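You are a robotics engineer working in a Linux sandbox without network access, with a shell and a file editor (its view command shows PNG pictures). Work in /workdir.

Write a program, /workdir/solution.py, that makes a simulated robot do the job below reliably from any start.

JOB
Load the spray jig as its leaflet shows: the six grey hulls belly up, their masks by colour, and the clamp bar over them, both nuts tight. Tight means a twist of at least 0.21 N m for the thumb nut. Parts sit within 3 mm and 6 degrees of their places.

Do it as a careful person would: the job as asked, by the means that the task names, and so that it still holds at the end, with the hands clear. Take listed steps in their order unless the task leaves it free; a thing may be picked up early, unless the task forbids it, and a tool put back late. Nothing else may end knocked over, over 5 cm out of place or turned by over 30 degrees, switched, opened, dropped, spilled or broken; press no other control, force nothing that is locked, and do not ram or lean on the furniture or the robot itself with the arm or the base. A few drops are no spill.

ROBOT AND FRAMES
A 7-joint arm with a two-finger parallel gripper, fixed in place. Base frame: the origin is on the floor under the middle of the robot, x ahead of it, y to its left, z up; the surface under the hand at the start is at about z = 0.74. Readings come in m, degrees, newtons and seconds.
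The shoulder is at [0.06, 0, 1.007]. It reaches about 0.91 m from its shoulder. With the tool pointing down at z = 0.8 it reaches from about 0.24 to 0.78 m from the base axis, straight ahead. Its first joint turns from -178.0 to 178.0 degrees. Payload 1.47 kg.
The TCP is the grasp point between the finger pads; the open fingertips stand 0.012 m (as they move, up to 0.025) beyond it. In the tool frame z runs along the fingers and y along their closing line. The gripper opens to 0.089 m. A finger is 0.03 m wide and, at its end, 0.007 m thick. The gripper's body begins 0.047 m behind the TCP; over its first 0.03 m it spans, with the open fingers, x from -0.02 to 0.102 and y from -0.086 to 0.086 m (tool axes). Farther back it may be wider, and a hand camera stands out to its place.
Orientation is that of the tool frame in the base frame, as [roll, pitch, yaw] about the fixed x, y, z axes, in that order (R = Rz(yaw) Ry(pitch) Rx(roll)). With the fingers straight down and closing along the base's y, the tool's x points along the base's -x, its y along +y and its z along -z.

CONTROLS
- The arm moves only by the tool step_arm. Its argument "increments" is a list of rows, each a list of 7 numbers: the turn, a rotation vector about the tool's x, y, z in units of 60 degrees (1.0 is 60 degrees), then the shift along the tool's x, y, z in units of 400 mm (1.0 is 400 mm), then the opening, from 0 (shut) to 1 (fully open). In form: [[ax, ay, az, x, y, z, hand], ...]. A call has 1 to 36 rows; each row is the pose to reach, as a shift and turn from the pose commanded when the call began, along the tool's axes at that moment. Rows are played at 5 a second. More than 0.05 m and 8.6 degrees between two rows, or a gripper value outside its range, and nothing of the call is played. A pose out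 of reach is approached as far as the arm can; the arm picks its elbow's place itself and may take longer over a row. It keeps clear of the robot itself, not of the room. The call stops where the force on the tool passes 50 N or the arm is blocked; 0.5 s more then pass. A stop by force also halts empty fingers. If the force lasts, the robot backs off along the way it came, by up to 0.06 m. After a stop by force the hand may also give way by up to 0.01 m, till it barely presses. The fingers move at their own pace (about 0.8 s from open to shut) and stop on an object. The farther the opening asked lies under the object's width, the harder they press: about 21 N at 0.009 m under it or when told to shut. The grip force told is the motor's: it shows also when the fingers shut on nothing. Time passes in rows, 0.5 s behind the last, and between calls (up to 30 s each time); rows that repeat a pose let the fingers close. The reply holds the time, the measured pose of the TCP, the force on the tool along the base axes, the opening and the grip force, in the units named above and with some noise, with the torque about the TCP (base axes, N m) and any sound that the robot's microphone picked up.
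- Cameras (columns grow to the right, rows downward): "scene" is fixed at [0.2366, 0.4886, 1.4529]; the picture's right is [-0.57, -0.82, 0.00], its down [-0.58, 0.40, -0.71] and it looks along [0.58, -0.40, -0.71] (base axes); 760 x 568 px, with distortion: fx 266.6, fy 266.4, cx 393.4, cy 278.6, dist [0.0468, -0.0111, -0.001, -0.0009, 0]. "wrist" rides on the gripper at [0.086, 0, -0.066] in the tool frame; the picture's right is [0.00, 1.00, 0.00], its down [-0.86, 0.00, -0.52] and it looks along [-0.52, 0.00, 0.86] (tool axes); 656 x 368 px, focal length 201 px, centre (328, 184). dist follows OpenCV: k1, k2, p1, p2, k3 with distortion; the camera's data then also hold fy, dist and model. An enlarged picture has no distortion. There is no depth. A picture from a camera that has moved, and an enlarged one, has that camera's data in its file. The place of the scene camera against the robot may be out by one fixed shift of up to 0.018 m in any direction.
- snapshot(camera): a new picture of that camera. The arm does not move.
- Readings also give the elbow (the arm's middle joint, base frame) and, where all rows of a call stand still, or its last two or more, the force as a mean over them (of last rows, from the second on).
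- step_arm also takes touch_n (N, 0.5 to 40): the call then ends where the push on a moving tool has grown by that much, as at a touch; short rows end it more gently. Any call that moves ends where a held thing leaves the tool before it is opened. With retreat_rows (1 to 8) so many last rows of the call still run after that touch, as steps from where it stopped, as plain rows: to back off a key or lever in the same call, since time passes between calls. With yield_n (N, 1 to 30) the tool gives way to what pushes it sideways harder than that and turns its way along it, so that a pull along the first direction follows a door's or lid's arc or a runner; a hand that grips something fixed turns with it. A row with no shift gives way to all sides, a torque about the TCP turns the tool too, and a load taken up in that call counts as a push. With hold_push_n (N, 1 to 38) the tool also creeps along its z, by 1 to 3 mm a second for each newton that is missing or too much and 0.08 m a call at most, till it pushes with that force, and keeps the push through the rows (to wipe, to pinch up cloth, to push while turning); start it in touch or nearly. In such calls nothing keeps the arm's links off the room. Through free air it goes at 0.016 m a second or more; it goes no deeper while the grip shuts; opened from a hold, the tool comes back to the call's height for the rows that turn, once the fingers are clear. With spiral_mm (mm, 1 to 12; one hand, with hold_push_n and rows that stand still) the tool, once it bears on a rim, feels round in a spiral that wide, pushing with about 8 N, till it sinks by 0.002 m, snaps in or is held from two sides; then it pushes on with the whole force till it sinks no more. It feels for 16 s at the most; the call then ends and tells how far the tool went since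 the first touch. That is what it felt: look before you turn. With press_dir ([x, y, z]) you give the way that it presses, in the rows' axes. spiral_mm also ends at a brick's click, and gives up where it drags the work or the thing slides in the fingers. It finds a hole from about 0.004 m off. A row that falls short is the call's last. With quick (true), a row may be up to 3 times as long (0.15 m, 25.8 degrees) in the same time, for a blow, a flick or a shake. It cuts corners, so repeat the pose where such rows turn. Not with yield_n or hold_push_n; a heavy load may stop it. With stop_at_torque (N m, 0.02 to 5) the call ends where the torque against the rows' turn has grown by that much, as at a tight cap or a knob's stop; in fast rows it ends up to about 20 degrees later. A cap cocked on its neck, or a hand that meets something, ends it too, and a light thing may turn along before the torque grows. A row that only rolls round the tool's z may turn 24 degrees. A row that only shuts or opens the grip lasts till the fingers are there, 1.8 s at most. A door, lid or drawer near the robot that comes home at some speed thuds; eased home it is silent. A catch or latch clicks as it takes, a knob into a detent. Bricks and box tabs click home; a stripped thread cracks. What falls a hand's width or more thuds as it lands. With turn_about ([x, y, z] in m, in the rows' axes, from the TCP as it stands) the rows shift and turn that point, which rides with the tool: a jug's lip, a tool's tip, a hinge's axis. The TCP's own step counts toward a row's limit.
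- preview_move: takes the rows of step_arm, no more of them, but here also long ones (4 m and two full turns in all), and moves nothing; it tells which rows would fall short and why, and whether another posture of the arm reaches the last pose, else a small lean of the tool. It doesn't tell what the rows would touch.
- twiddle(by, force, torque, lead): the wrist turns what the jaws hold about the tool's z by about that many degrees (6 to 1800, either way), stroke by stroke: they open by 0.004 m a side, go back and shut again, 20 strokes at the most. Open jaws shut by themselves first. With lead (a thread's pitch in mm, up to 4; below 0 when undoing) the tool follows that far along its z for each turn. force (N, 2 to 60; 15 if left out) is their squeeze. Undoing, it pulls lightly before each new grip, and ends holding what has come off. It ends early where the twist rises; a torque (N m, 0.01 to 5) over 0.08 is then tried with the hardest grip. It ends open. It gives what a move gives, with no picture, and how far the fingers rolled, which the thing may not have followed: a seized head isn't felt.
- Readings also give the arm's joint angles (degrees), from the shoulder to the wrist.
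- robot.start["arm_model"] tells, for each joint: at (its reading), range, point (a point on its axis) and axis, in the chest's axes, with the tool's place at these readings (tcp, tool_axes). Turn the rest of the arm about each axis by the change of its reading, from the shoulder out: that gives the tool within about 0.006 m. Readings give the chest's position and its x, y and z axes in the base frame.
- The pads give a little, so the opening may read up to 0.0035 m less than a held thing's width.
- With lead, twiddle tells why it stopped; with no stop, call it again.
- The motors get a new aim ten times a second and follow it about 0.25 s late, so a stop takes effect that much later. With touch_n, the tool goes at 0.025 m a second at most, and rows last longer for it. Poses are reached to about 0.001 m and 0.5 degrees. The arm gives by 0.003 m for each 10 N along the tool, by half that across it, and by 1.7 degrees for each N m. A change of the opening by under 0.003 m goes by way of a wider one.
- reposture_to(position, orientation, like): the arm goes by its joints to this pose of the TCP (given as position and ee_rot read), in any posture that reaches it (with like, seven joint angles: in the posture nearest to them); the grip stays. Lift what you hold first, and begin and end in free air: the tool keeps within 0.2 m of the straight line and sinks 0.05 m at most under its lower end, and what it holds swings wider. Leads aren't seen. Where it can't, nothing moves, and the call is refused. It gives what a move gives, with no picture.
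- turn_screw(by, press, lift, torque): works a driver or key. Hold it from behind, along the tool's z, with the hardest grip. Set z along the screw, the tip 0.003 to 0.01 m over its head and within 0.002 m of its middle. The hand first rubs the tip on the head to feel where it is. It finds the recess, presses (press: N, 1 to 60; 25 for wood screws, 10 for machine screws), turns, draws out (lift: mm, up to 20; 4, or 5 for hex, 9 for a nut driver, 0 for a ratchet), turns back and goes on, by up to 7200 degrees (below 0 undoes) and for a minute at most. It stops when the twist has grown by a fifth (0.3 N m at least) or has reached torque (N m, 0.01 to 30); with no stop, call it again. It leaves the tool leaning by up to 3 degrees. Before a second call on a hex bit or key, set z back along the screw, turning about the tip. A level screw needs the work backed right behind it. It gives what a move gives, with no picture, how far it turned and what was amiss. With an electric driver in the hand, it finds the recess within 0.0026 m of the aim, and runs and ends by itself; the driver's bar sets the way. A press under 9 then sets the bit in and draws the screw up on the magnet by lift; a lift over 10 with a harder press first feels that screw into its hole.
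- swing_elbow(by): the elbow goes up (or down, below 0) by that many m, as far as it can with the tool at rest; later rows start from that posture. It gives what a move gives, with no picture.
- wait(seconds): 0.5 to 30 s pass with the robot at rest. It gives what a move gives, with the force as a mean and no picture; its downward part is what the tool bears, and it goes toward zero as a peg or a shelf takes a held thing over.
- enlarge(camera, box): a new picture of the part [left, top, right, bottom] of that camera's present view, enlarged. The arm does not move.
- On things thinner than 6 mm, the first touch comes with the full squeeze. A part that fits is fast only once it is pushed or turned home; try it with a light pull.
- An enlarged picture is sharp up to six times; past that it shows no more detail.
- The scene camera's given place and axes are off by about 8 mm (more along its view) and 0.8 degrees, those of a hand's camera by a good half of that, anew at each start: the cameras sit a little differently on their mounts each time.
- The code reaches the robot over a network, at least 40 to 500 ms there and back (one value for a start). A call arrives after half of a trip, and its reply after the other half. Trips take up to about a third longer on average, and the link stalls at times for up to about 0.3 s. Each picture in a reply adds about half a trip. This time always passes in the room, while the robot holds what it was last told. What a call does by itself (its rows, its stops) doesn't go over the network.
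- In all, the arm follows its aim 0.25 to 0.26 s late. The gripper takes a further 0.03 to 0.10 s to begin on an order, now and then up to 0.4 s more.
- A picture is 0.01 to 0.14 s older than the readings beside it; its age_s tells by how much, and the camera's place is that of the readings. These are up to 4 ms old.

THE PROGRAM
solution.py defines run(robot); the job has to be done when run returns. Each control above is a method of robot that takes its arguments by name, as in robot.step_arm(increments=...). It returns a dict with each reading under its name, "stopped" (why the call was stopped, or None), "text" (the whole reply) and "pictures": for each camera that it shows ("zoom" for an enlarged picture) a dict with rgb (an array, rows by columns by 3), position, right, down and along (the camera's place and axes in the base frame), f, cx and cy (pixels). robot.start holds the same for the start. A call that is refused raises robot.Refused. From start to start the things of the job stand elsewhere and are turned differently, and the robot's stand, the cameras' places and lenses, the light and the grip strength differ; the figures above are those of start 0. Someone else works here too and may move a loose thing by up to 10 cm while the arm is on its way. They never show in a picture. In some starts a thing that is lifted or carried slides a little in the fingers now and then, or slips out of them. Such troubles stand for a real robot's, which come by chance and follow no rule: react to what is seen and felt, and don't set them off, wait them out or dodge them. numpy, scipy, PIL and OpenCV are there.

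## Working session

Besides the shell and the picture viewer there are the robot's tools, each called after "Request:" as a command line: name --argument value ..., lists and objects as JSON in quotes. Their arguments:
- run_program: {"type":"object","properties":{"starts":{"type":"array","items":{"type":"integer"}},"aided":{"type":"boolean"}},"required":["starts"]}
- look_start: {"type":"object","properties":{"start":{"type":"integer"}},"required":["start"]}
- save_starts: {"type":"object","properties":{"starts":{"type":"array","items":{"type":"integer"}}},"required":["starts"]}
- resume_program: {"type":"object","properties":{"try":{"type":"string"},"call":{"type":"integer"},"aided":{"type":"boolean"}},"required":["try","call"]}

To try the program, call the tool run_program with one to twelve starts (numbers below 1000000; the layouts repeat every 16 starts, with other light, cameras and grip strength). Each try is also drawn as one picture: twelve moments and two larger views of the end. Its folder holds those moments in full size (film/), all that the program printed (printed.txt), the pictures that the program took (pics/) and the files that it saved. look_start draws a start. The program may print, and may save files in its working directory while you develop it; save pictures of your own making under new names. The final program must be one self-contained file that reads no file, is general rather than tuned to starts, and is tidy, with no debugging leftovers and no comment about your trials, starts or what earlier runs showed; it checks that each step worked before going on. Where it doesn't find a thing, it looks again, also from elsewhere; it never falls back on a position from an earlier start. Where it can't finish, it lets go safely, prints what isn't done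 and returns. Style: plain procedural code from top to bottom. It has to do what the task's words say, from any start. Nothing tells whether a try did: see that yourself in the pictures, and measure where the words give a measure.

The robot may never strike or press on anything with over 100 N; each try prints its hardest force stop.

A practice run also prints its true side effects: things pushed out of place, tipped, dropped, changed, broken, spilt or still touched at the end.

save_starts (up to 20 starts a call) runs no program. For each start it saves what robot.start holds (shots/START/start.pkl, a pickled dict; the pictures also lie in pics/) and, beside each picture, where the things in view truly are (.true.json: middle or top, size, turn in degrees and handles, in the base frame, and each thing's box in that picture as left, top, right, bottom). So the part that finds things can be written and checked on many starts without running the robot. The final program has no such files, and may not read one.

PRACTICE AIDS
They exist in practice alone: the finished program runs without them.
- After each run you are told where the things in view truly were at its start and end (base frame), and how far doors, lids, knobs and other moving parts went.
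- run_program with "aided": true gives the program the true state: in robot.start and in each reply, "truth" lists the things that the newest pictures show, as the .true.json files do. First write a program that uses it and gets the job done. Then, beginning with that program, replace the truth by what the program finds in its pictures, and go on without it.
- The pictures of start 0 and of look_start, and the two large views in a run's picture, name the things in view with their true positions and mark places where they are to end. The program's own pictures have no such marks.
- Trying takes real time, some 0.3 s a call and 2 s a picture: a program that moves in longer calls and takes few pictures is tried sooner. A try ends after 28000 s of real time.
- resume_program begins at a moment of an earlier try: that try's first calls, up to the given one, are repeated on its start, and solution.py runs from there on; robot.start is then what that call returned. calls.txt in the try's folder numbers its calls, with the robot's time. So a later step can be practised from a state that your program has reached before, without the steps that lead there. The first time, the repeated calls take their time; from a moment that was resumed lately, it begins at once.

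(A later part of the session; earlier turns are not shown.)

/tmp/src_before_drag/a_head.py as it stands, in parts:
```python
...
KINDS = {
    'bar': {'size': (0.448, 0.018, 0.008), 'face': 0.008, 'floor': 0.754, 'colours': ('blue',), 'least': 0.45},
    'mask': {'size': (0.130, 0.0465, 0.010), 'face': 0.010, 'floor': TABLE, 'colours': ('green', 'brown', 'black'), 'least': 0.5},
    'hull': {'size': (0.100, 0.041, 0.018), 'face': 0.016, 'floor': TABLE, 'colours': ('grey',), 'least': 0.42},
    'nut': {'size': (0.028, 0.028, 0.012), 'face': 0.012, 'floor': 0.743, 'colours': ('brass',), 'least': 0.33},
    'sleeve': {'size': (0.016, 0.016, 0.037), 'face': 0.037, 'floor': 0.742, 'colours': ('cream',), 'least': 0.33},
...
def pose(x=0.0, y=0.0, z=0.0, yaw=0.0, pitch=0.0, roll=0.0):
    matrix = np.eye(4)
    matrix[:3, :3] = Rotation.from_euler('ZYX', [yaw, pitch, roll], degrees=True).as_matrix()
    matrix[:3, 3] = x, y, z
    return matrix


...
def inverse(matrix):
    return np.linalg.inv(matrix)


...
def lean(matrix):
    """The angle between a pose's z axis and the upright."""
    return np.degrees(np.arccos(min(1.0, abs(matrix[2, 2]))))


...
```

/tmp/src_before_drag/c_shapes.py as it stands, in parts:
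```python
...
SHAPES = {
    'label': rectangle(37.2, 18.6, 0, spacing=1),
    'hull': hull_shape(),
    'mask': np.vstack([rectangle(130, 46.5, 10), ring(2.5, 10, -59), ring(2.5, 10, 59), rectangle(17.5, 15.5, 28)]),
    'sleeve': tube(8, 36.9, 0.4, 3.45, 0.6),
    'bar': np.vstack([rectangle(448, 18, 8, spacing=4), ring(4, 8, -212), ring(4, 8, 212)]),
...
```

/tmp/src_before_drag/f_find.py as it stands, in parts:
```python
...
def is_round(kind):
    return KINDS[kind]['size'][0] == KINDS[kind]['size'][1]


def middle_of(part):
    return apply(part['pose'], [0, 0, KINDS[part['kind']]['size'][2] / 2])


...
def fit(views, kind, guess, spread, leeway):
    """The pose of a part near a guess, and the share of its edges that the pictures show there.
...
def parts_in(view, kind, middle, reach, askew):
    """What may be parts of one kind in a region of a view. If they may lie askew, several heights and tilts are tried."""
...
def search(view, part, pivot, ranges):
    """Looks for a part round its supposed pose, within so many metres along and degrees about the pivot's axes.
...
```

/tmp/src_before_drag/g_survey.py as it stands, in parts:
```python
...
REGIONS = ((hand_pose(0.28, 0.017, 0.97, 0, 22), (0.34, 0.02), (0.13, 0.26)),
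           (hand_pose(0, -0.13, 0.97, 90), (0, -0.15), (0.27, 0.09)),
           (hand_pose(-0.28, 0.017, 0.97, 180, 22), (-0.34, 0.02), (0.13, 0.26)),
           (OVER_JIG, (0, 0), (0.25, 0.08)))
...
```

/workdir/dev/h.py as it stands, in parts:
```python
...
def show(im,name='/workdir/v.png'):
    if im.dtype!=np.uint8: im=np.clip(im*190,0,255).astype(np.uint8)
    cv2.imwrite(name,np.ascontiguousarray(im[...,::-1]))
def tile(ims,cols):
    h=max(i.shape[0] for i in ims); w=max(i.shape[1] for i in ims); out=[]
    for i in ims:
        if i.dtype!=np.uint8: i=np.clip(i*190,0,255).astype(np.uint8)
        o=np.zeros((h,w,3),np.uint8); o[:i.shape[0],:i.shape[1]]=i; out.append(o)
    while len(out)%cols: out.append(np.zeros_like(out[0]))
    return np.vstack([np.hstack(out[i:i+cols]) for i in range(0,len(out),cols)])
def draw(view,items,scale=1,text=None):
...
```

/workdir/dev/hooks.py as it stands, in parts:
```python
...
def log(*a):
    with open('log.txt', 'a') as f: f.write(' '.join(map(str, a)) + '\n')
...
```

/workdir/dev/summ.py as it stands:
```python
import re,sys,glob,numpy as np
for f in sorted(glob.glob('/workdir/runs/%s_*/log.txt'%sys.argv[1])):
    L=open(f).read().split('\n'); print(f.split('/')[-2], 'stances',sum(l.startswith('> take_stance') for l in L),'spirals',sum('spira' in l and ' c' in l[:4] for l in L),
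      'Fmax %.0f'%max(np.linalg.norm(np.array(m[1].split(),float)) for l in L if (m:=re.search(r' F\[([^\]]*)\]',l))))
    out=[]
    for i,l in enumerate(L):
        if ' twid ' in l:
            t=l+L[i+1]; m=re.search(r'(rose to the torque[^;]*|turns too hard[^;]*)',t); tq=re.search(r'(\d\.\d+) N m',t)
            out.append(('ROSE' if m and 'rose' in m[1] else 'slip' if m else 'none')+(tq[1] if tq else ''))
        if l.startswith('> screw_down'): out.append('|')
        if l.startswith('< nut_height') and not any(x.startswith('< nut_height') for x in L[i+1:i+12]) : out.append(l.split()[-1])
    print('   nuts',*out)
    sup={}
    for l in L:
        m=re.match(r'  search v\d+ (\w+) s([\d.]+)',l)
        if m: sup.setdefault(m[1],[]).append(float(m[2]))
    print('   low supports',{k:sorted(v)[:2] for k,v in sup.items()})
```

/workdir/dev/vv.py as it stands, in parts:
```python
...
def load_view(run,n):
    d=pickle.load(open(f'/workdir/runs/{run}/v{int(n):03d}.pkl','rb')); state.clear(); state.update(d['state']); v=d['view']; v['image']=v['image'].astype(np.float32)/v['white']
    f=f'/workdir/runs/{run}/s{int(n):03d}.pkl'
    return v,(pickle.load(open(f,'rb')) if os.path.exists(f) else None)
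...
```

```bash
cd /workdir; python dev/summ.py 034; grep -n -E "^(TROUBLE|< choose|< look_at|> survey|  search|  photo|      mask)" runs/034_start308/log.txt | tail -120
```

```text
034_start301 stances 1 spirals 2 Fmax 14
   nuts | 0.98 0.27 0.07 -0.06 0.22 0.52 ROSE 0.14 | 3.68 1.24 0.74 0.52 -0.01 0.19 0.38 none 0.12 ROSE 0.30
   low supports {'hull': [0.63, 0.68], 'mask': [0.71, 0.71], 'sleeve': [0.51, 0.6], 'bar': [0.85], 'washer': [0.64, 0.65], 'nut': [0.51, 0.52]}
034_start302 stances 2 spirals 0 Fmax 6
   nuts | 5.78 3.38 2.86 1.26 0.46 0.17 0.15 0.15 -0.08 ROSE 0.22 | 1.38 0.92 0.06 0.34 0.28 -0.10 ROSE -0.06
   low supports {'hull': [0.68, 0.68], 'mask': [0.66, 0.7], 'sleeve': [0.56, 0.58], 'bar': [0.84], 'washer': [0.6, 0.65], 'nut': [0.51, 0.53]}
034_start304 stances 1 spirals 1 Fmax 10
   nuts | 0.73 0.54 0.47 0.54 0.61 0.49 ROSE 0.76 | 0.76 0.01 0.73 0.62 0.66 ROSE 0.44
   low supports {'hull': [0.71, 0.72], 'mask': [0.42, 0.71], 'sleeve': [0.56, 0.62], 'bar': [0.83], 'washer': [0.7, 0.72], 'nut': [0.51, 0.58]}
034_start306 stances 2 spirals 2 Fmax 8
   nuts | 4.22 0.68 0.12 0.06 0.08 0.14 0.13 none ROSE 0.10 | 1.17 0.71 -0.09 0.05 0.10 0.34 none 0.08 none ROSE 0.29
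   low supports {'hull': [0.72, 0.74], 'mask': [0.69, 0.73], 'sleeve': [0.61, 0.62], 'bar': [0.83], 'washer': [0.65, 0.69], 'nut': [0.27, 0.49]}
034_start308 stances 2 spirals 0 Fmax 12
   nuts
   low supports {'hull': [0.66, 0.67], 'mask': [0.24, 0.39]}
034_start311 stances 2 spirals 2 Fmax 7
   nuts | 4.81 0.93 0.28 0.64 0.39 0.49 ROSE 0.60 | 4.55 2.22 1.53 0.60 0.19 0.26 0.01 0.21 slip0.23 ROSE 0.74
   low supports {'hull': [0.55, 0.55], 'mask': [0.02, 0.62], 'sleeve': [0.45, 0.45], 'bar': [0.68], 'washer': [0.52, 0.54], 'nut': [0.2, 0.26]}
034_start312 stances 2 spirals 4 Fmax 9
   nuts | 4.45 1.49 0.74 0.33 0.09 0.54 0.39 ROSE 0.44 | 4.36 1.08 0.37 0.18 0.28 -0.02 -0.00 0.14 none 0.28 ROSE 0.32
   low supports {'hull': [0.66, 0.72], 'mask': [0.71, 0.73], 'sleeve': [0.65, 0.65], 'bar': [0.84], 'washer': [0.65, 0.69], 'nut': [0.3, 0.5]}
034_start315 stances 1 spirals 1 Fmax 10
   nuts | 0.71 0.43 -0.04 0.14 0.48 slip0.28 none ROSE 0.20 | 5.98 4.73 1.41 0.46 0.01 0.29 0.08 0.35 slip0.24 ROSE 0.41
   low supports {'hull': [0.63, 0.63], 'mask': [0.65, 0.69], 'sleeve': [0.5, 0.58], 'bar': [0.8], 'washer': [0.61, 0.62], 'nut': [0.28, 0.45]}
283:  search v036 mask s0.84 [ 301.9 -164.7  740.3] y175.9 l0.1 moved [-0.  -0.1  0.4 -0.1 -0.1  0.1]
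284:< look_at mask [ 301.9 -164.7  740.3] y175.9 l0.1
294:  photo v037 c157 zoom 1.9
295:  search v037 mask s0.81 [-95.9   0.5 784.3] y-90.3 l0.0 moved [ 0.3 -0.   0.3 -0.3  0.2 -0.1]
304:  photo v038 c164 zoom 2.4
305:  search v038 mask s0.73 [-96.3   0.4 761.2] y-89.8 l0.2 moved [-0.4 -0.3  0.2 -0.2 -0.   0.2]
306:< look_at mask [-96.3   0.4 761.2] y-89.8 l0.2
309:< choose seating_plan mask black [332.6 -80.2 739.9] y2.7 l0.0 tool [332.6 -80.2 778.2] y2.7 l0.0 hy3 open 29
312:  photo v039 c166 zoom 2.2
313:  search v039 mask s0.86 [332.4 -80.6 739.9] y2.8 l0.2 moved [-0.2 -0.4 -0.   0.2 -0.   0.1]
314:< look_at mask [332.4 -80.6 739.9] y2.8 l0.2
323:TROUBLE lower a move was cut short: stopped in row 11: the held thing left the tool; the commanded pose is now the measured one
324:TROUBLE put_in_place a move was cut short: stopped in row 11: the held thing left the tool; the commanded pose is now the measured one
332:  photo v040 c177 zoom 5.9
333:  photo v041 c178 zoom 5.9
335:> survey t345
338:  photo v042 c181 zoom 1.6
341:  photo v043 c184 zoom 1.4
344:  photo v044 c187 zoom 1.6
347:  photo v045 c190 zoom 1.7
349:      mask brown s0.33 [-96.5   0.1 761.2] y-89.8 l0.2 seated
357:      mask black s0.36 [350.3  58.  739.9] y178.3 l0.0 
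358:      mask green s0.32 [338.3 217.7 740. ] y0.3 l0.0 
359:      mask brown s0.23 [362.8 142.9 740. ] y10.5 l0.0 
360:      mask green s0.02 [340.2  -7.3 739.9] y178.0 l0.0 
361:      mask black s-0.04 [335.7   8.5 768.3] y177.4 l17.2 
369:< choose seating_plan mask black [335.7   8.5 768.3] y177.4 l17.2 tool [330.7  17.3 808. ] y-2.6 l17.2 hy-5 open 29
372:  photo v046 c192 zoom 2.3
373:  search v046 mask s0.39 [338.8  14.3 768.4] y-179.6 l17.0 moved [-2.8 -5.9  0.6 -0.7  0.4  2.9]
374:TROUBLE look_at a mask is not where it was thought to be
381:  photo v047 c197 zoom 6.0
382:  photo v048 c198 zoom 6.0
384:> survey t408
387:  photo v049 c201 zoom 1.6
390:  photo v050 c204 zoom 1.4
393:  photo v051 c207 zoom 1.7
396:  photo v052 c210 zoom 1.7
398:      mask brown s0.33 [-96.2   0.4 761.2] y-89.8 l0.2 seated
406:      mask black s0.41 [350.3  57.8 739.9] y178.3 l0.0 
407:      mask green s0.30 [338.3 217.4 740. ] y0.2 l0.0 
408:      mask brown s0.24 [362.8 142.3 740.1] y10.4 l0.0 
409:      mask black s0.05 [333.9  12.2 740. ] y178.1 l0.0 
417:< choose seating_plan mask black [333.9  12.2 740. ] y178.1 l0.0 tool [333.9  12.2 778.2] y88.1 l0.0 hy88 open 31
420:  photo v053 c212 zoom 3.3
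421:  search v053 mask s0.24 [341.5  11.1 739.5] y178.2 l0.4 moved [-7.6  0.8 -0.5  0.2 -0.3  0. ]
422:TROUBLE look_at a mask is not where it was thought to be
429:  photo v054 c217 zoom 6.0
430:  photo v055 c218 zoom 6.0
432:> survey t470
435:  photo v056 c221 zoom 1.6
438:  photo v057 c224 zoom 1.3
441:  photo v058 c227 zoom 1.6
444:  photo v059 c230 zoom 1.6
446:      mask brown s0.33 [-96.3   0.3 761.2] y-89.8 l0.2 seated
454:      mask black s0.33 [350.4  57.5 740. ] y178.3 l0.0 
455:      mask green s0.32 [338.4 217.4 740. ] y0.2 l0.0 
456:      mask brown s0.27 [362.9 142.6 740. ] y10.5 l0.0 
457:      mask green s0.07 [340.2  -7.6 740. ] y178.5 l0.0 
458:      mask black s-0.18 [336.5   7.3 761.4] y177.0 l10.3 
466:< choose seating_plan mask black [336.5   7.3 761.4] y177.0 l10.3 tool [335.2  14.4 800. ] y-3.0 l10.3 hy-4 open 29
469:  photo v060 c232 zoom 2.2
470:  search v060 mask s0.49 [336.7   8.9 761.5] y178.0 l10.4 moved [-0.2 -1.6  0.4  0.6 -1.4  1.3]
471:< look_at mask [330.4   5.  752.5] y177.9 l35.9
480:TROUBLE pick_up the fingers did not close on the mask as planned
487:  photo v061 c244 zoom 6.0
488:  photo v062 c245 zoom 6.0
490:> survey t543
493:  photo v063 c248 zoom 1.7
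496:  photo v064 c251 zoom 1.5
499:  photo v065 c254 zoom 1.6
502:  photo v066 c257 zoom 1.7
504:      mask brown s0.33 [-96.4   0.1 761.2] y-89.8 l0.2 seated
512:      mask black s0.40 [350.3  57.9 739.9] y178.3 l0.0 
513:      mask green s0.31 [338.3 217.4 740. ] y0.3 l0.0 
514:      mask brown s0.27 [362.9 142.4 740. ] y10.5 l0.0 
515:      mask black s0.06 [340.   -8.3 739.9] y178.6 l0.0 
523:< choose seating_plan mask black [340.   -8.3 739.9] y178.6 l0.0 tool [340.   -8.3 778.2] y-1.4 l0.0 hy-1 open 29
526:  photo v067 c259 zoom 2.2
527:  search v067 mask s0.52 [340.2  -8.  740.4] y177.9 l0.6 moved [-0.2 -0.3  0.5 -0.5  0.1 -0.7]
528:< look_at mask [340.2  -8.  740.4] y177.9 l0.6
532:TROUBLE pick_up something is in the way of the hand
539:  photo v068 c266 zoom 5.9
540:  photo v069 c267 zoom 5.9
542:> survey t605
545:  photo v070 c270 zoom 1.6
548:  photo v071 c273 zoom 1.4
551:  photo v072 c276 zoom 1.7
554:  photo v073 c279 zoom 1.7
556:      mask brown s0.33 [-96.3   0.2 761.2] y-89.8 l0.2 seated
564:      mask black s0.39 [350.3  57.8 740. ] y178.3 l0.0 
565:      mask green s0.31 [338.4 217.6 740. ] y0.2 l0.0 
566:      mask brown s0.23 [362.8 142.8 740. ] y10.5 l0.0 
567:      mask green s0.14 [340.2  -8.  739.9] y178.4 l0.0 
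568:      mask black s-0.10 [297.   57.5 760.2] y178.9 l21.1 
576:< choose seating_plan mask green [340.2  -8.  739.9] y178.4 l0.0 tool [340.2  -8.  778.2] y-1.6 l0.0 hy-2 open 29
579:  photo v074 c281 zoom 2.1
580:  search v074 mask s0.51 [340.3  -7.8 740.8] y177.8 l0.7 moved [-0.1 -0.2  0.9 -0.7  0.2 -0.6]
581:< look_at mask [340.3  -7.8 740.8] y177.8 l0.7
585:TROUBLE pick_up something is in the way of the hand
592:  photo v075 c288 zoom 6.0
593:  photo v076 c289 zoom 6.0
595:> survey t672
598:  photo v077 c292 zoom 1.7
601:  photo v078 c295 zoom 1.4
604:  photo v079 c298 zoom 1.6
607:  photo v080 c301 zoom 1.7
609:      mask brown s0.33 [-96.4   0.2 761.2] y-89.8 l0.2 seated
617:      mask black s0.31 [350.1  58.1 740. ] y178.2 l0.0 
618:      mask green s0.30 [338.  217.2 740. ] y0.3 l0.0 
619:      mask brown s0.27 [362.6 142.5 740. ] y10.5 l0.0 
620:      mask green s0.14 [340.   -8.2 740. ] y178.0 l0.0 
628:< choose seating_plan mask green [340.   -8.2 740. ] y178.0 l0.0 tool [340.   -8.2 778.2] y88.0 l0.0 hy88 open 31
631:  photo v081 c303 zoom 3.3
632:  search v081 mask s0.39 [340.3  -8.4 740.2] y178.2 l0.6 moved [-0.3  0.2  0.2 -0.6 -0.1  0.2]
633:TROUBLE look_at a mask is not where it was thought to be
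638:      mask brown s0.33 [-96.4   0.2 761.2] y-89.8 l0.2 seated
646:      mask black s0.31 [350.1  58.1 740. ] y178.2 l0.0 
647:      mask green s0.30 [338.  217.2 740. ] y0.3 l0.0 
648:      mask brown s0.27 [362.6 142.5 740. ] y10.5 l0.0 
649:      mask green s0.14 [340.   -8.2 740. ] y178.0 l0.0 
```

View /workdir/runs/034_start308/film.png

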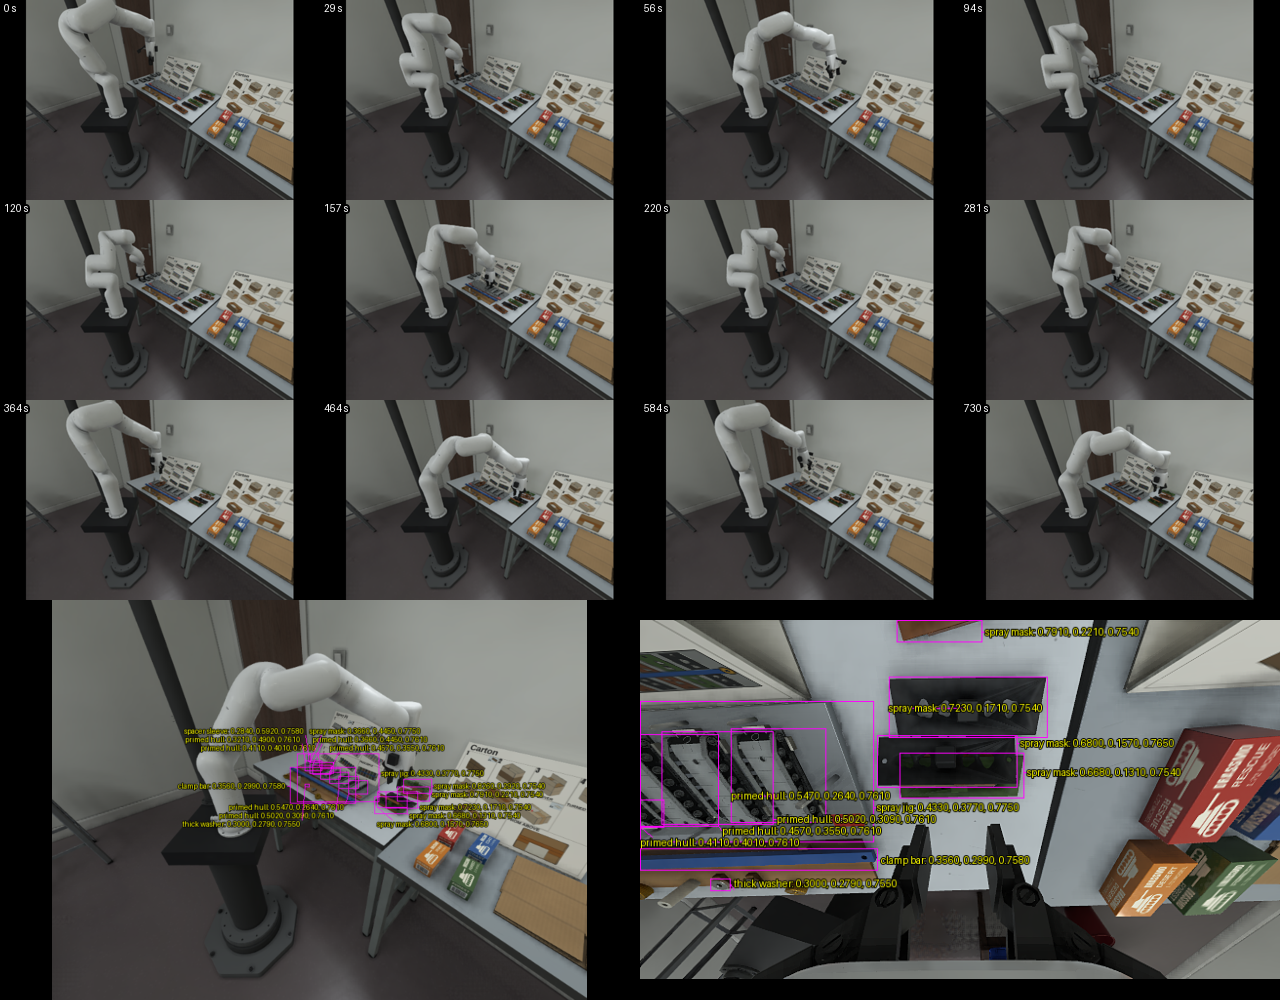

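```bash
cd /workdir; cat dev/vv.py; sed -n 309,335p runs/034_start308/log.txt | cut -c1-260; python dev/vv.py 2 1.0 034_start308:42 034_start308:46 034_start308:53 034_start308:60 034_start308:67 034_start308:81
```

```text
# vv.py cols scale run:n ... -> v.png with the search result drawn
exec(open('/workdir/dev/h.py').read())
def load_view(run,n):
    d=pickle.load(open(f'/workdir/runs/{run}/v{int(n):03d}.pkl','rb')); state.clear(); state.update(d['state']); v=d['view']; v['image']=v['image'].astype(np.float32)/v['white']
    f=f'/workdir/runs/{run}/s{int(n):03d}.pkl'
    return v,(pickle.load(open(f,'rb')) if os.path.exists(f) else None)
if __name__=='__main__' and len(sys.argv)>3 and sys.argv[0].endswith('vv.py'):
    ims=[]
    for a in sys.argv[3:]:
        run,ns=a.split(':')
        for n in ns.split(','):
            plain=n.endswith('p'); v,s=load_view(run,n.rstrip('p'))
            ims.append(draw(v,[(SHAPES[s['kind']],s['at'])] if s and not plain else [],float(sys.argv[2]),f'{run[-3:]} v{n}'))
    show(tile(ims,int(sys.argv[1])))
< choose seating_plan mask black [332.6 -80.2 739.9] y2.7 l0.0 tool [332.6 -80.2 778.2] y2.7 l0.0 hy3 open 29
  c165 t326 step 18 [332.2 -81.7 823.5] hy2.7 l0.1 F[-0.9 -1.   0. ] Tz0.02 w30.6/0 q[ 21  27 -14 106   9  47  45] m0.48,46,51  
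> look_at t326
  photo v039 c166 zoom 2.2
  search v039 mask s0.86 [332.4 -80.6 739.9] y2.8 l0.2 moved [-0.2 -0.4 -0.   0.2 -0.   0.1]
< look_at mask [332.4 -80.6 739.9] y2.8 l0.2
> pick_up t326
  c167 t329 step 2 [332.  -81.8 808.3] hy2.7 l0.3 F[ 0.8 -0.1 -0.2] Tz0.00 w29.1/0 q[ 21  28 -14 107   9  45  45] m0.48,44,51  
  c168 t331 step 7 [332.6 -80.9 777.7] hy2.7 l0.3 F[ 0.1  0.8 -0.3] Tz0.00 w29.1/0 q[ 20  32 -13 108  10  42  44] m0.48,40,51 touch 
  c169 t332 step 1 [332.6 -80.9 777.7] hy2.7 l0.2 F[0.3 0.7 0.3] Tz-0.01 w15.8/28 q[ 20  32 -13 107  10  42  44] m0.48,41,50  
  c170 t334 step 4 [332.7 -81.3 798.9] hy2.7 l0.1 F[-0.1  0.3 -0.7] Tz-0.01 w15.8/28 q[ 21  30 -13 107   9  45  45] m0.48,44,50  
> put_in_place t334
> lower t334
  c171 t337 step 20 [220.1   2.9 860.9] hy29.0 l0.3 F[-1.8  1.9 -0.1] Tz0.01 w0.1/21 q[ 28  26  -6 100   3  54  36] m0.51,53,38  stopped in row 11: the held thing left the tool; the commanded pose is now the measured one
TROUBLE lower a move was cut short: stopped in row 11: the held thing left the tool; the commanded pose is now the measured one
TROUBLE put_in_place a move was cut short: stopped in row 11: the held thing left the tool; the commanded pose is now the measured one
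> let_go t337
  c172 t338 step 1 [225.4   0.8 860.9] hy28.4 l0.2 F[-0.2 -0.3  0.2] Tz0.00 w0.1/20 q[ 28  26  -6 100   3  54  37] m0.51,53,38  
  c173 t339 step 1 [225.4   0.8 860.9] hy28.4 l0.2 F[ 0.2 -1.   0.1] Tz-0.02 w20.0/0 q[ 28  26  -6 100   3  54  37] m0.51,53,38  
  c174 t340 step 1 [225.4   0.7 871.3] hy28.4 l0.2 F[ 0.1 -0.3 -0.4] Tz0.03 w20.0/0 q[28 26 -6 99  3 55 37] m0.51,55,38  
> follow_jig t340
  c175 t344 step 14 [  1.9 -60.3 980.1] hy89.9 l15.0 F[ 0.2 -0.3 -0.5] Tz-0.02 w88.7/0 q[ 37 -10   8 131   2  45  -1] m0.38,44,0  
  c176 t345 step 1 [  2.  -60.2 980.1] hy89.9 l14.9 F[-0.8  0.1  0.4] Tz0.01 w88.7/0 q[ 37 -10   8 131   2  45  -1] m0.39,44,0  
  photo v040 c177 zoom 5.9
  photo v041 c178 zoom 5.9
< follow_jig jig [-0.2 -0.3] -0.01
> survey t345
```

View /workdir/v.png

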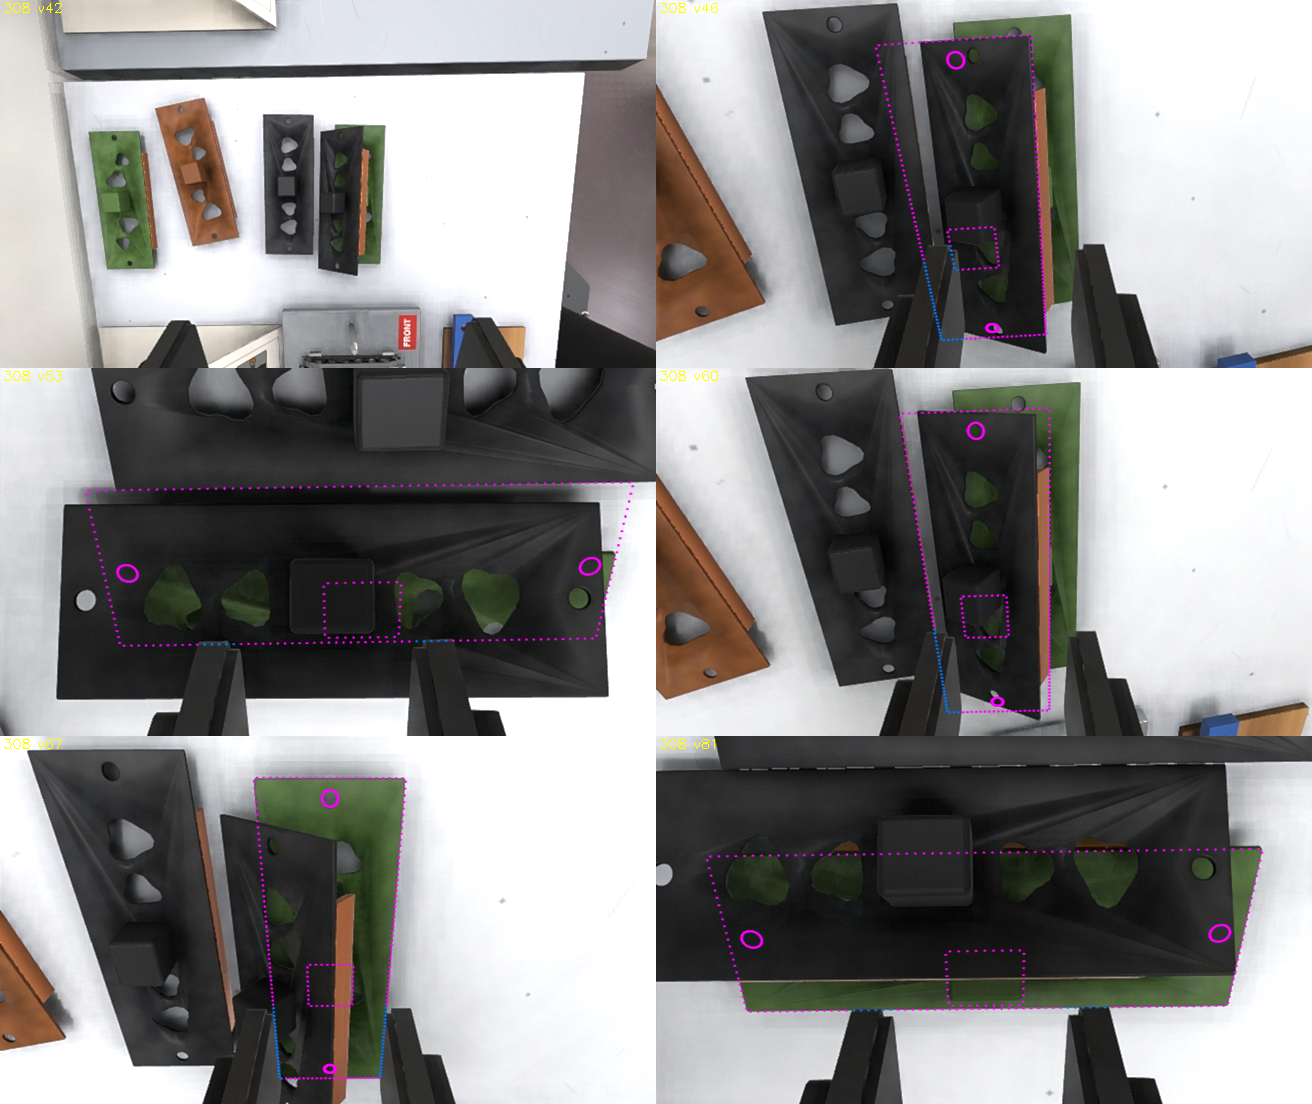

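```bash
cd /workdir; sed -n 466,484p runs/034_start308/log.txt | cut -c1-260; cat dev/h.py; cat dev/drops.py; grep -h -B0 "left the tool" runs/0[23]*/log.txt | grep "^  c" | sed -E 's/.*step ([0-9]+) (\[[^]]*\]).* w([0-9.]+)\/.*stopped in row ([0-9]+).*/\1 \2 \3 row \4/' | head -60
```

```text
< choose seating_plan mask black [336.5   7.3 761.4] y177.0 l10.3 tool [335.2  14.4 800. ] y-3.0 l10.3 hy-4 open 29
  c231 t522 step 18 [335.3  13.7 844.8] hy-4.0 l10.4 F[ 0.3  0.3 -0.3] Tz0.02 w30.5/0 q[ 24  47 -12  68   1  72  63] m0.60,72,67  
> look_at t522
  photo v060 c232 zoom 2.2
  search v060 mask s0.49 [336.7   8.9 761.5] y178.0 l10.4 moved [-0.2 -1.6  0.4  0.6 -1.4  1.3]
< look_at mask [330.4   5.  752.5] y177.9 l35.9
> pick_up t522
  c233 t528 step 20 [329.7  24.4 816.8] hy87.9 l6.5 F[-0.5 -0.7  0.3] Tz0.02 w30.5/0 q[ 14  47   4  73  -8  65 -22] m0.59,64,-23  
  c234 t530 step 6 [328.8  25.6 789.4] hy87.9 l6.5 F[-0.2 -0.6  2. ] Tz-0.02 w30.5/0 q[ 14  49   3  74  -9  62 -22] m0.59,61,-23 touch 
  c235 t531 step 1 [329.2  25.6 788.8] hy87.9 l6.4 F[-0.3  0.3  2.7] Tz-0.03 w30.5/0 q[ 14  49   3  74  -9  62 -22] m0.59,61,-23  
  c236 t532 step 1 [330.   24.9 787.6] hy87.9 l6.5 F[-0.1 -0.6  1.9] Tz0.03 w30.1/0 q[ 14  49   3  74  -9  61 -22] m0.59,61,-23  
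  c237 t533 step 1 [328.6  25.3 787.3] hy88.0 l6.5 F[ 0.7 -1.9  2.4] Tz0.05 w30.2/0 q[ 14  49   3  74  -9  61 -22] m0.59,61,-23  
  c238 t534 step 1 [328.8  25.6 787.5] hy87.9 l6.5 F[0.7 0.4 2.9] Tz-0.02 w23.8/28 q[ 14  49   3  74  -9  62 -22] m0.59,61,-23  
  c239 t535 step 1 [328.6  25.5 786.3] hy87.9 l6.5 F[0.  0.  0.8] Tz0.00 w31.1/0 q[ 14  49   3  74  -9  61 -22] m0.59,61,-23  
TROUBLE pick_up the fingers did not close on the mask as planned
> let_go t535
  c240 t536 step 1 [328.8  25.3 786.3] hy87.9 l6.5 F[-0.7 -0.4  0. ] Tz0.03 w34.8/0 q[ 14  49   3  74  -9  61 -22] m0.59,61,-23  
  c241 t538 step 5 [329.6  25.5 872.2] hy87.9 l6.4 F[0.7 0.1 0.8] Tz0.03 w35.2/0 q[ 14  44   4  69  -8  72 -23] m0.60,71,-24  
> follow_jig t538
# offline harness
import pickle,glob,sys,os,time
for f in sorted(glob.glob('/workdir/src/*.py')): exec(compile(open(f).read(),f,'exec'))
np.set_printoptions(precision=2,suppress=True,linewidth=200)
def reset(run,jig=None):
    state.clear(); state.update(from_base=np.eye(4),mount=CAMERA_MOUNT,offsets=[],white=np.float32([180,180,180]),focal=201.3,opening=FULL_OPENING,setbacks=[])
    for f in sorted(glob.glob(f'/workdir/runs/{run}/*.pkl'))[:40]:
        d=pickle.load(open(f,'rb'))
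        if 'reading' in d: note(d['reading']); develop(d)
        if d.get('jig'): jig=d['jig']
        elif d.get('truth'): jig=([t for t in d['truth'] if t['name']=='spray jig'] or [jig])[0]
    state['run']=run
    return pose(*jig['centre'][:2],0,jig['yaw']) if isinstance(jig,dict) else jig
def V(name):
    d=pickle.load(open(f'/workdir/runs/{state["run"]}/{name}.pkl','rb')); note(d['reading']); v=develop(d); state['offsets'].pop(); v['truth']=d.get('truth'); return v
def show(im,name='/workdir/v.png'):
    if im.dtype!=np.uint8: im=np.clip(im*190,0,255).astype(np.uint8)
    cv2.imwrite(name,np.ascontiguousarray(im[...,::-1]))
def tile(ims,cols):
    h=max(i.shape[0] for i in ims); w=max(i.shape[1] for i in ims); out=[]
    for i in ims:
        if i.dtype!=np.uint8: i=np.clip(i*190,0,255).astype(np.uint8)
        o=np.zeros((h,w,3),np.uint8); o[:i.shape[0],:i.shape[1]]=i; out.append(o)
    while len(out)%cols: out.append(np.zeros_like(out[0]))
    return np.vstack([np.hstack(out[i:i+cols]) for i in range(0,len(out),cols)])
def draw(view,items,scale=1,text=None):
    im=np.clip(view['image']*190,0,255).astype(np.uint8); im=cv2.resize(im,None,fx=scale,fy=scale,interpolation=cv2.INTER_CUBIC)
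    for shape,P in items:
        at=inverse(camera_of(view))@P; pts=apply(at,shape[:,0])
        k=showing(shape,inverse(at)[:3,3]); s=in_sight(view,pts)
        for p,ss in zip(project(view,pts[k]),s[k]):
            q=(p+.5)*scale-.5
            if np.abs(q).max()<5000: cv2.circle(im,tuple(np.round(q*16).astype(int)),10,(255,0,255) if ss else (0,120,255),-1,cv2.LINE_AA,4)
    if text: cv2.putText(im,text,(3,12),0,.45,(255,255,0),1)
    return im
RUNS=[f'011_start{s}' for s in (100,101,102,103,106,107,108,109,110,111)]
def calibrated(r):
    J=reset(r); state['from_base']=inverse(J); state['jig']=np.eye(4)
    balance(V('scan15'))
    S=[]
    for n,side in zip('012345',(-1,1,-1,-1,1,1)): S+=sight_label(V('c'+n),side)
    sup=fit_labels(S,1)
    return J,S,sup
def start1(run='009_start1'):
    J=reset(run,pose(0.473,0.01,0,-90)); state['from_base']=inverse(J); state['jig']=np.eye(4)
    m=CAMERA_MOUNT.copy(); m[:3,:3]=Rotation.from_rotvec([0.2368,0.2165,-0.5523],degrees=True).as_matrix()@m[:3,:3]; m[:3,3]+=np.array([1.86,0.008,-1.119])/1000
    state['mount']=m; return J
NAMES={'primed hull':'hull','spray mask':'mask','spacer sleeve':'sleeve','clamp bar':'bar','thick washer':'washer','thumb nut':'nut'}
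def truths(J,views):
    out={}
    for v in views:
        for t in v['truth'] or []:
            if t['name'] in NAMES: out[(NAMES[t['name']],*t['centre'][:2])]=(NAMES[t['name']],inverse(J)@pose(*t['centre'][:2],t['foot_top_z'][0],t['yaw']),t['tilt'])
    return list(out.values())

def residuals(view,shape,P,reach=6):
    """per point signed offsets in mm (outward positive for anticlockwise rims)"""
    at=inverse(camera_of(view))@P
    k=showing(shape,inverse(at)[:3,3])&in_sight(view,apply(at,shape[:,0]))
    o,w,_=edges_near(view,shape,lambda v:at,np.zeros(1),reach)
    i=np.argmax(w*np.exp(-.5*(o/reach*1.5)**2),1); r=np.arange(len(i))
    return np.nonzero(k)[0],o[r,i]*apply(at,shape[k,0])[:,2]/view['focal']*1000,w[r,i]
# drops.py run...: each drop / trouble and what the next survey and look found
import sys,re
for run in sys.argv[1:]:
    print('==',run); L=open(f'/workdir/runs/{run}/log.txt').read().split('\n'); want=False; last=''; photo=''
    for i,l in enumerate(L):
        l=re.sub(r'\s+',' ',l)
        if l.startswith(' photo'): photo=l.split()[1]
        if l.startswith('FORCED'): print(i,l)
        if 'left the tool' in l and l.startswith(' c'): print(i,'REAL DROP',l[:50])
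        if l.startswith('TROUBLE') and not L[i-1].startswith('TROUBLE'):
            if 'forced' not in l and 'left the tool' not in l: print(i,'  !',l[8:70],photo)
            want=True
        if l.startswith('< choose') and want: last=l[9:l.index(' tool')]; want=False; look=True; print(i,'    ',last.replace('_plan',''),photo,end=' ')
        elif last and (l.startswith('< look_at ') or l.startswith('TROUBLE')): print('->',l[10:] if l[0]=='<' else 'x',photo); last=''
1 [  23.5 -161.1  782.6] 0.0 row 1
1 [  24.7 -162.6  781. ] 0.0 row 1
1 [ -24.  -161.2  779.8] 0.1 row 1
20 [220.1   2.9 860.9] 0.1 row 11
20 [282.2   0.9 861.9] 0.0 row 10
19 [268.3   2.6 862.5] 0.1 row 10
```

```bash
cd /workdir; cat > dev/t31.py <<'E'
import glob,re
n=0
for f in sorted(glob.glob('runs/0[1-9]*/log.txt')):
    L=open(f).read().split('\n'); kind=None; picks=0; t0=0; z0=''
    for i,l in enumerate(L):
        if l.startswith('< choose'): kind=l.split()[3]
        if l.startswith('> pick_up'): picks+=1
        if l.startswith(('> put_in_place','> set_aside')): t0=int(l.split()[-1][1:]); z0=re.search(r'\[[^]]*\]',L[i-1]).group(0) if '[' in L[i-1] else ''
        if 'left the tool' in l and l.startswith('  c'):
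            print(f[5:-8],'pick',picks,kind,'from',z0,re.sub(r'\s+',' ',l)[:60],re.search(r'row \d+',l).group(0), 'FORCED' if any('FORCED' in x for x in L[i-3:i]) else '')
    if picks>15: n+=1
print(n)
E
python dev/t31.py; grep -l "left the tool" runs/*/printed.txt | wc -l; grep -c "left the tool" runs/*/printed.txt | grep -v ":0"
```

```text
012_start107 pick 5 hull from [-315.6  134.4  788.9]  c91 t180 step 30 [-347.8 -50.7 851.1] hy85.1 l0.1 F[ 0. 0.9 row 21 
012_start107 pick 12 mask from [272.7 103.7 799.1]  c236 t445 step 35 [273.7 -41.1 861. ] hy-3.4 l0.4 F[-0.1 -1 row 9 
012_start107 pick 17 sleeve from [-262.7    1.9  804.6]  c322 t620 step 11 [-207.2 -35.4 868.1] hy105.0 l0.2 F[-1.3  row 9 
012_start110 pick 8 mask from [310.6 -79.5 798.3]  c157 t265 step 21 [310.8 -79.2 798.7] hy-6.7 l0.1 F[-0.1 0. row 1 
012_start110 pick 18 washer from [  -9.9 -105.2  795.2]  c348 t579 step 1 [ -35.6 -159.1 781.3] hy90.0 l0.3 F[-0.4 - row 1 
014_start110 pick 16 bar from [ -10.4 -105.4  796.5]  c308 t534 step 8 [-10.3 -32.9 844.9] hy0.3 l0.1 F[-1.3 -0.6 row 6 
014_start112 pick 11 mask from [342.8  61.3 798.6]  c225 t394 step 19 [296.7 0.3 860.6] hy23.2 l0.2 F[ 0. -0.3  row 10 
015_start116 pick 14 sleeve from [-254.2   40.7  805.4]  c280 t552 step 19 [-255.2 -53. 867.3] hy105.1 l0.3 F[-0.1 - row 9 
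018_start135 pick 17 washer from [  28.9 -157.1  797.4]  c412 t843 step 20 [216.4 -8.3 845.8] hy60.1 l0.1 F[-1.2 0.  row 19 
018_start137 pick 19 nut from [ 148.4 -172.9  796.8]  c382 t724 step 17 [ 152.8 -120.8 851.1] hy102.8 l0.2 F[-0.2 row 8 
028_start141 pick 21 washer from [ -25.6 -170.4  801. ]  c407 t760 step 1 [ 23.5 -161.1 782.6] hy90.0 l9.4 F[-0.3 0. row 1 
028_start144 pick 17 washer from [   0.2 -109.   796.3]  c360 t768 step 1 [ 24.7 -162.6 781. ] hy90.1 l10.2 F[-0.1 0 row 1 
028_start144 pick 23 washer from [   0.2 -109.   796.3]  c509 t1162 step 1 [ -24. -161.2 779.8] hy90.1 l9.7 F[ 0.5 - row 1 
034_start308 pick 8 mask from [332.7 -81.3 798.9]  c171 t337 step 20 [220.1 2.9 860.9] hy29.0 l0.3 F[-1.8 1.9  row 11 
034_start311 pick 11 mask from [329.7  55.2 798.9]  c226 t409 step 20 [282.2 0.9 861.9] hy23.1 l0.4 F[-0.2 1.1  row 10 
034_start311 pick 12 mask from [330.   26.3 797.7]  c253 t482 step 19 [268.3 2.6 862.5] hy30.3 l0.2 F[-0.3 1.2  row 10 
32
9
runs/012_start107/printed.txt:3
runs/012_start110/printed.txt:1
runs/014_start110/printed.txt:1
runs/014_start112/printed.txt:1
runs/015_start116/printed.txt:1
runs/018_start135/printed.txt:1
runs/018_start137/printed.txt:1
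runs/034_start308/printed.txt:1
runs/034_start311/printed.txt:2
```

```bash
cd /workdir; cat > dev/t32.py <<'E'
exec(open('/workdir/dev/vv.py').read())
run='034_start308'
for group in ((42,46,49,53,56,60),(63,67,70,74,77,81)):
    vs=[load_view(run,n)[0] for n in group]
    res=[]
    for roll,dy,dz in product((25,35,45),(-6,0,6),(-4,0,4)):
        g=pose(0.3304,0.016+dy/1000,0.765+dz/1000,-2)@pose(roll=-roll)@pose(z=-0.014)
        at,s=fit(vs[1:]+vs[:1],'mask',g,[0.004,0.004,0.004,0.15,0.15,0.1],0.003)
        res.append((s,at))
    s,at=max(res,key=lambda r:r[0])
    at,s=fit(vs[1:]+vs[:1],'mask',at,[0.004,0.004,0.004,0.15,0.15,0.1],0.002)
    print(s,at[:3,3]*1000,Rotation.from_matrix(at[:3,:3]).as_euler('ZYX',degrees=True),middle_of({'kind':'mask','pose':at})*1000)
    for v in vs:
        a,s=fit([v],'mask',at,[0.004,0.004,0.004,0.15,0.15,0.1],0.002)
        print('  ',v['n'],round(s,2),(a-at)[:3,3]*1000,Rotation.from_matrix(a[:3,:3]).as_euler('ZYX',degrees=True))
    if group[0]==42: ims=[draw(v,[(SHAPES['mask'],at)],1) for v in vs if v['n'] in (42,46,53,60)]
    pickle.dump(at,open(f'dev/true308_{group[0]}.pkl','wb'))
show(tile(ims,2))
E
python dev/t32.py
```

```text
0.7873006121412952 [334.44   4.94 754.04] [ -2.34  -0.02 -36.74] [334.56   7.93 758.05]
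   42 0.84 [0.26 0.18 0.08] [ -2.34   0.32 -37.75]
   46 0.8 [-0.22  0.01 -0.35] [ -2.4    0.06 -35.95]
   49 0.84 [-0.04 -0.05 -0.47] [ -2.33  -0.09 -37.88]
   53 0.79 [ 0.03 -0.06 -0.06] [ -2.35  -0.02 -36.81]
   56 0.85 [ 0.2  -0.15 -0.89] [ -2.4    0.38 -36.94]
   60 0.78 [-0.06  0.07 -0.02] [ -2.36   0.   -36.25]
0.5513696265085116 [329.52  10.32 753.63] [ -1.83  -0.08 -34.15] [329.61  13.12 757.77]
   63 0.41 [-0.09  0.45 -3.92] [ -1.22   0.03 -38.6 ]
   67 0.38 [1.64 0.52 0.24] [ -1.74  -0.19 -36.94]
   70 0.85 [ 0.01 -1.92 -0.3 ] [ -0.64  -0.12 -37.15]
   74 0.59 [ 0.08 -0.32 -1.99] [ -1.06  -1.36 -31.58]
   77 0.85 [-0.42 -0.15 -0.82] [ -1.75   0.01 -36.94]
   81 0.8 [ 0.1  -0.12  0.45] [ -1.95   0.12 -36.47]
```

View /workdir/v.png

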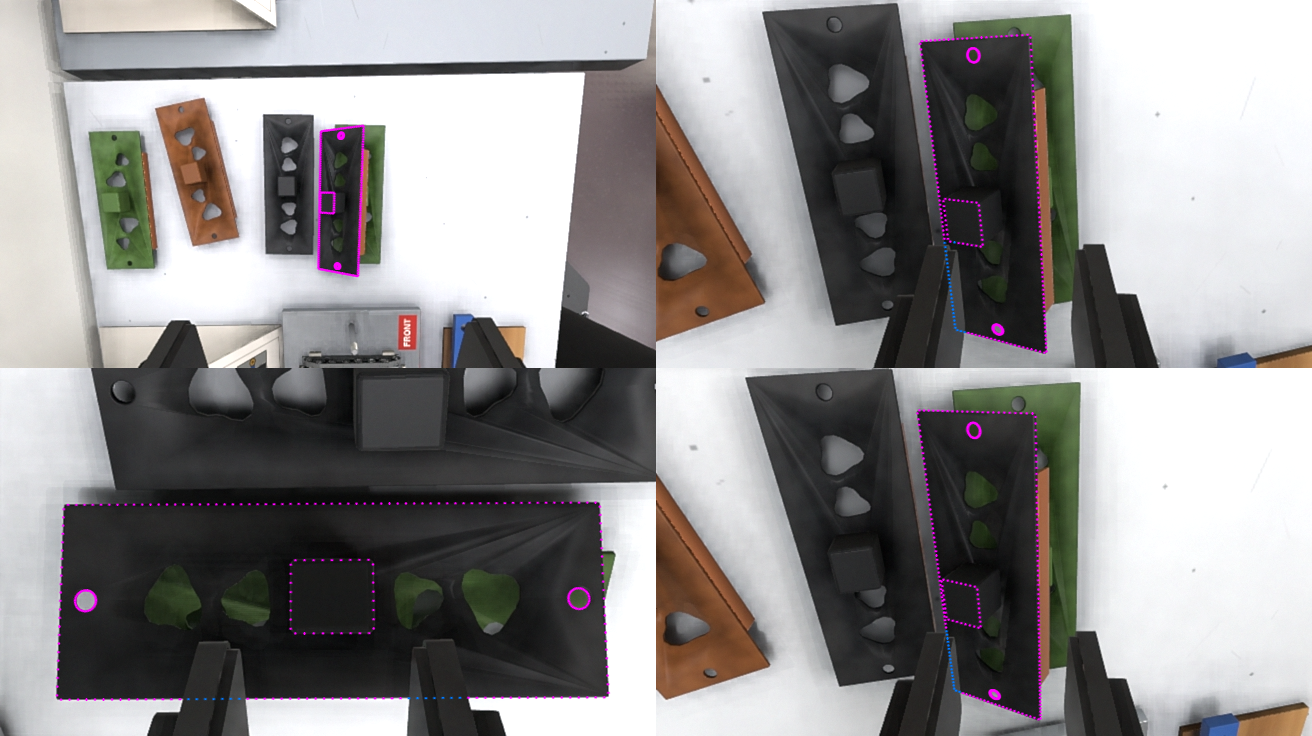

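```bash
cd /workdir; cat > dev/t33.py <<'E'
exec(open('/workdir/dev/vv.py').read())
old=fit_askew
def fit_askew(view, kind, guess, shares):
    at,support=old(view,kind,guess,shares)
    if is_round(kind): return at,support
    length,width,_=KINDS[kind]['size']; spread=[0.004,0.004,0.004,0.15,0.15,0.1]
    for _ in range(4):
        hinges=[pose(0,side*width/2,KINDS[kind]['face']) for side in (-1,1)]
        starts=[at@h@pose(x=dx,roll=a)@inverse(h) for h in hinges for a in (-40,-20,20,40) for dx in DX]
        starts+=[at@pose(side*length/2,0,KINDS[kind]['face'])@pose(pitch=a)@pose(-side*length/2,0,-KINDS[kind]['face']) for side in (-1,1) for a in (-15,15)]
        starts+=[at@pose(x=dx) for dx in (-0.005,0.005)]
        b,s=max((fit([view],kind,st,spread,LEE) for st in starts),key=lambda r:r[1])
        b,s=fit([view],kind,b,spread,0.002)
        if s<support+0.01: break
        at,support=b,s
    return at,support
run='034_start308'
for DX,LEE in (((0,),0.003),((0,),0.006),((0,),0.009)):
  print(DX,LEE)
  for n in (42,49,56,63,70,77):
    v,_=load_view(run,n); t=time.time()
    f=parts_in(v,'mask',*REGIONS[0][1:],True)
    print(n,'%.1fs'%(time.time()-t),[(p['colour'],round(p['support'],2),np.round(p['pose'][:3,3]*1000).astype(int).tolist(),round(lean(p['pose']))) for p in f if abs(p['pose'][1,3])<0.04])
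  for n in (46,53,60,67):
    v,s=load_view(run,n); t=time.time()
    a,sup=fit_askew(v,'mask',s['at'],(0,-0.07,0.07))
    print(n,'%.1fs'%(time.time()-t),round(sup,2),a[:3,3]*1000,lean(a))
E
python dev/t33.py
```

```text
(0,) 0.003
42 7.1s [('black', np.float64(0.63), [337, 16, 763], 38), ('green', np.float64(0.5), [319, 3, 810], 6)]
49 7.0s [('black', np.float64(0.68), [332, 4, 735], 34), ('black', np.float64(0.56), [340, -8, 738], 5)]
56 6.7s [('green', np.float64(0.58), [340, -8, 740], 1), ('black', np.float64(0.85), [335, 5, 754], 37)]
63 8.5s [('black', np.float64(0.58), [340, -8, 740], 6), ('black', np.float64(0.82), [329, 4, 753], 38), ('green', np.float64(0.57), [338, -5, 753], 18), ('brown', np.float64(0.52), [307, 11, 767], 17)]
70 8.2s [('green', np.float64(0.67), [341, -8, 738], 1), ('black', np.float64(0.91), [336, 22, 769], 85)]
77 6.9s [('green', np.float64(0.66), [340, -7, 740], 6), ('black', np.float64(0.85), [329, 10, 752], 37)]
46 0.3s 0.8 [334.18   4.95 753.59] 35.88867198424119
53 0.5s 0.34 [351.18   7.2  730.71] 4.991864518875763
60 0.3s 0.78 [334.39   5.01 754.05] 36.241350548236426
67 0.3s 0.52 [340.34  -7.84 740.8 ] 0.8719595854557489
(0,) 0.006
42 7.0s [('black', np.float64(0.83), [335, 5, 755], 38), ('green', np.float64(0.5), [319, 3, 810], 6)]
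49 7.1s [('black', np.float64(0.84), [334, 5, 753], 38), ('black', np.float64(0.56), [340, -8, 738], 5)]
56 6.4s [('green', np.float64(0.58), [340, -8, 740], 1), ('black', np.float64(0.85), [335, 5, 753], 37)]
63 6.9s [('black', np.float64(0.58), [340, -8, 740], 6), ('black', np.float64(0.82), [329, 4, 753], 38), ('green', np.float64(0.57), [338, -5, 754], 18), ('brown', np.float64(0.52), [307, 11, 767], 18)]
70 7.0s [('green', np.float64(0.67), [341, -8, 738], 1), ('black', np.float64(0.91), [338, 22, 768], 85)]
77 6.7s [('green', np.float64(0.66), [340, -7, 740], 6), ('black', np.float64(0.85), [329, 10, 752], 37)]
46 0.4s 0.8 [334.18   4.95 753.59] 35.888661609798845
53 0.4s 0.3 [342.98  14.07 712.71] 35.08643439885541
60 0.4s 0.78 [334.38   5.01 754.01] 36.238238375969225
67 0.3s 0.52 [340.34  -7.84 740.8 ] 0.8719595854557489
(0,) 0.009
42 7.2s [('black', np.float64(0.83), [335, 5, 755], 38), ('green', np.float64(0.52), [319, 5, 831], 54)]
49 7.2s [('black', np.float64(0.83), [334, 5, 754], 38), ('black', np.float64(0.56), [340, -8, 738], 5)]
56 6.6s [('green', np.float64(0.58), [340, -8, 740], 1), ('black', np.float64(0.85), [335, 5, 753], 37)]
63 7.1s [('black', np.float64(0.58), [340, -8, 740], 6), ('black', np.float64(0.82), [329, 4, 753], 38), ('green', np.float64(0.56), [338, -5, 753], 19), ('brown', np.float64(0.52), [307, 11, 768], 18)]
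70 6.9s [('green', np.float64(0.67), [341, -8, 738], 1), ('black', np.float64(0.85), [330, 8, 754], 37)]
77 7.4s [('green', np.float64(0.66), [340, -7, 740], 6), ('black', np.float64(0.85), [329, 10, 752], 37)]
46 0.4s 0.8 [334.18   4.96 753.59] 35.88709772158315
53 0.5s 0.79 [334.47   4.87 753.98] 36.86457529333201
60 0.4s 0.78 [334.36   5.01 753.94] 36.19437436137107
67 0.3s 0.52 [340.34  -7.84 740.8 ] 0.8719595854557489
```

```bash
cd /workdir; cat dev/sub.py; grep -n "fit_askew" src/*.py; git status 2>/dev/null | head -2; cp -r src /tmp/src_034
```

```text
def sub(p,a,b):
    s=open(p).read(); assert s.count(a)==1,(p,a,s.count(a)); open(p,'w').write(s.replace(a,b))
def between(p,a,b,new):
    s=open(p).read(); i=s.index(a); j=s.index(b,i) if b else len(s); open(p,'w').write(s[:i]+new+s[j:])
src/f_find.py:100:def fit_askew(view, kind, guess, shares):
src/f_find.py:129:        part['pose'], part['support'] = fit_askew(view, kind, part['pose'], [0])
src/i_handle.py:13:            askew, better = fit_askew(view, kind, guess, (0, -0.07, 0.07))
```

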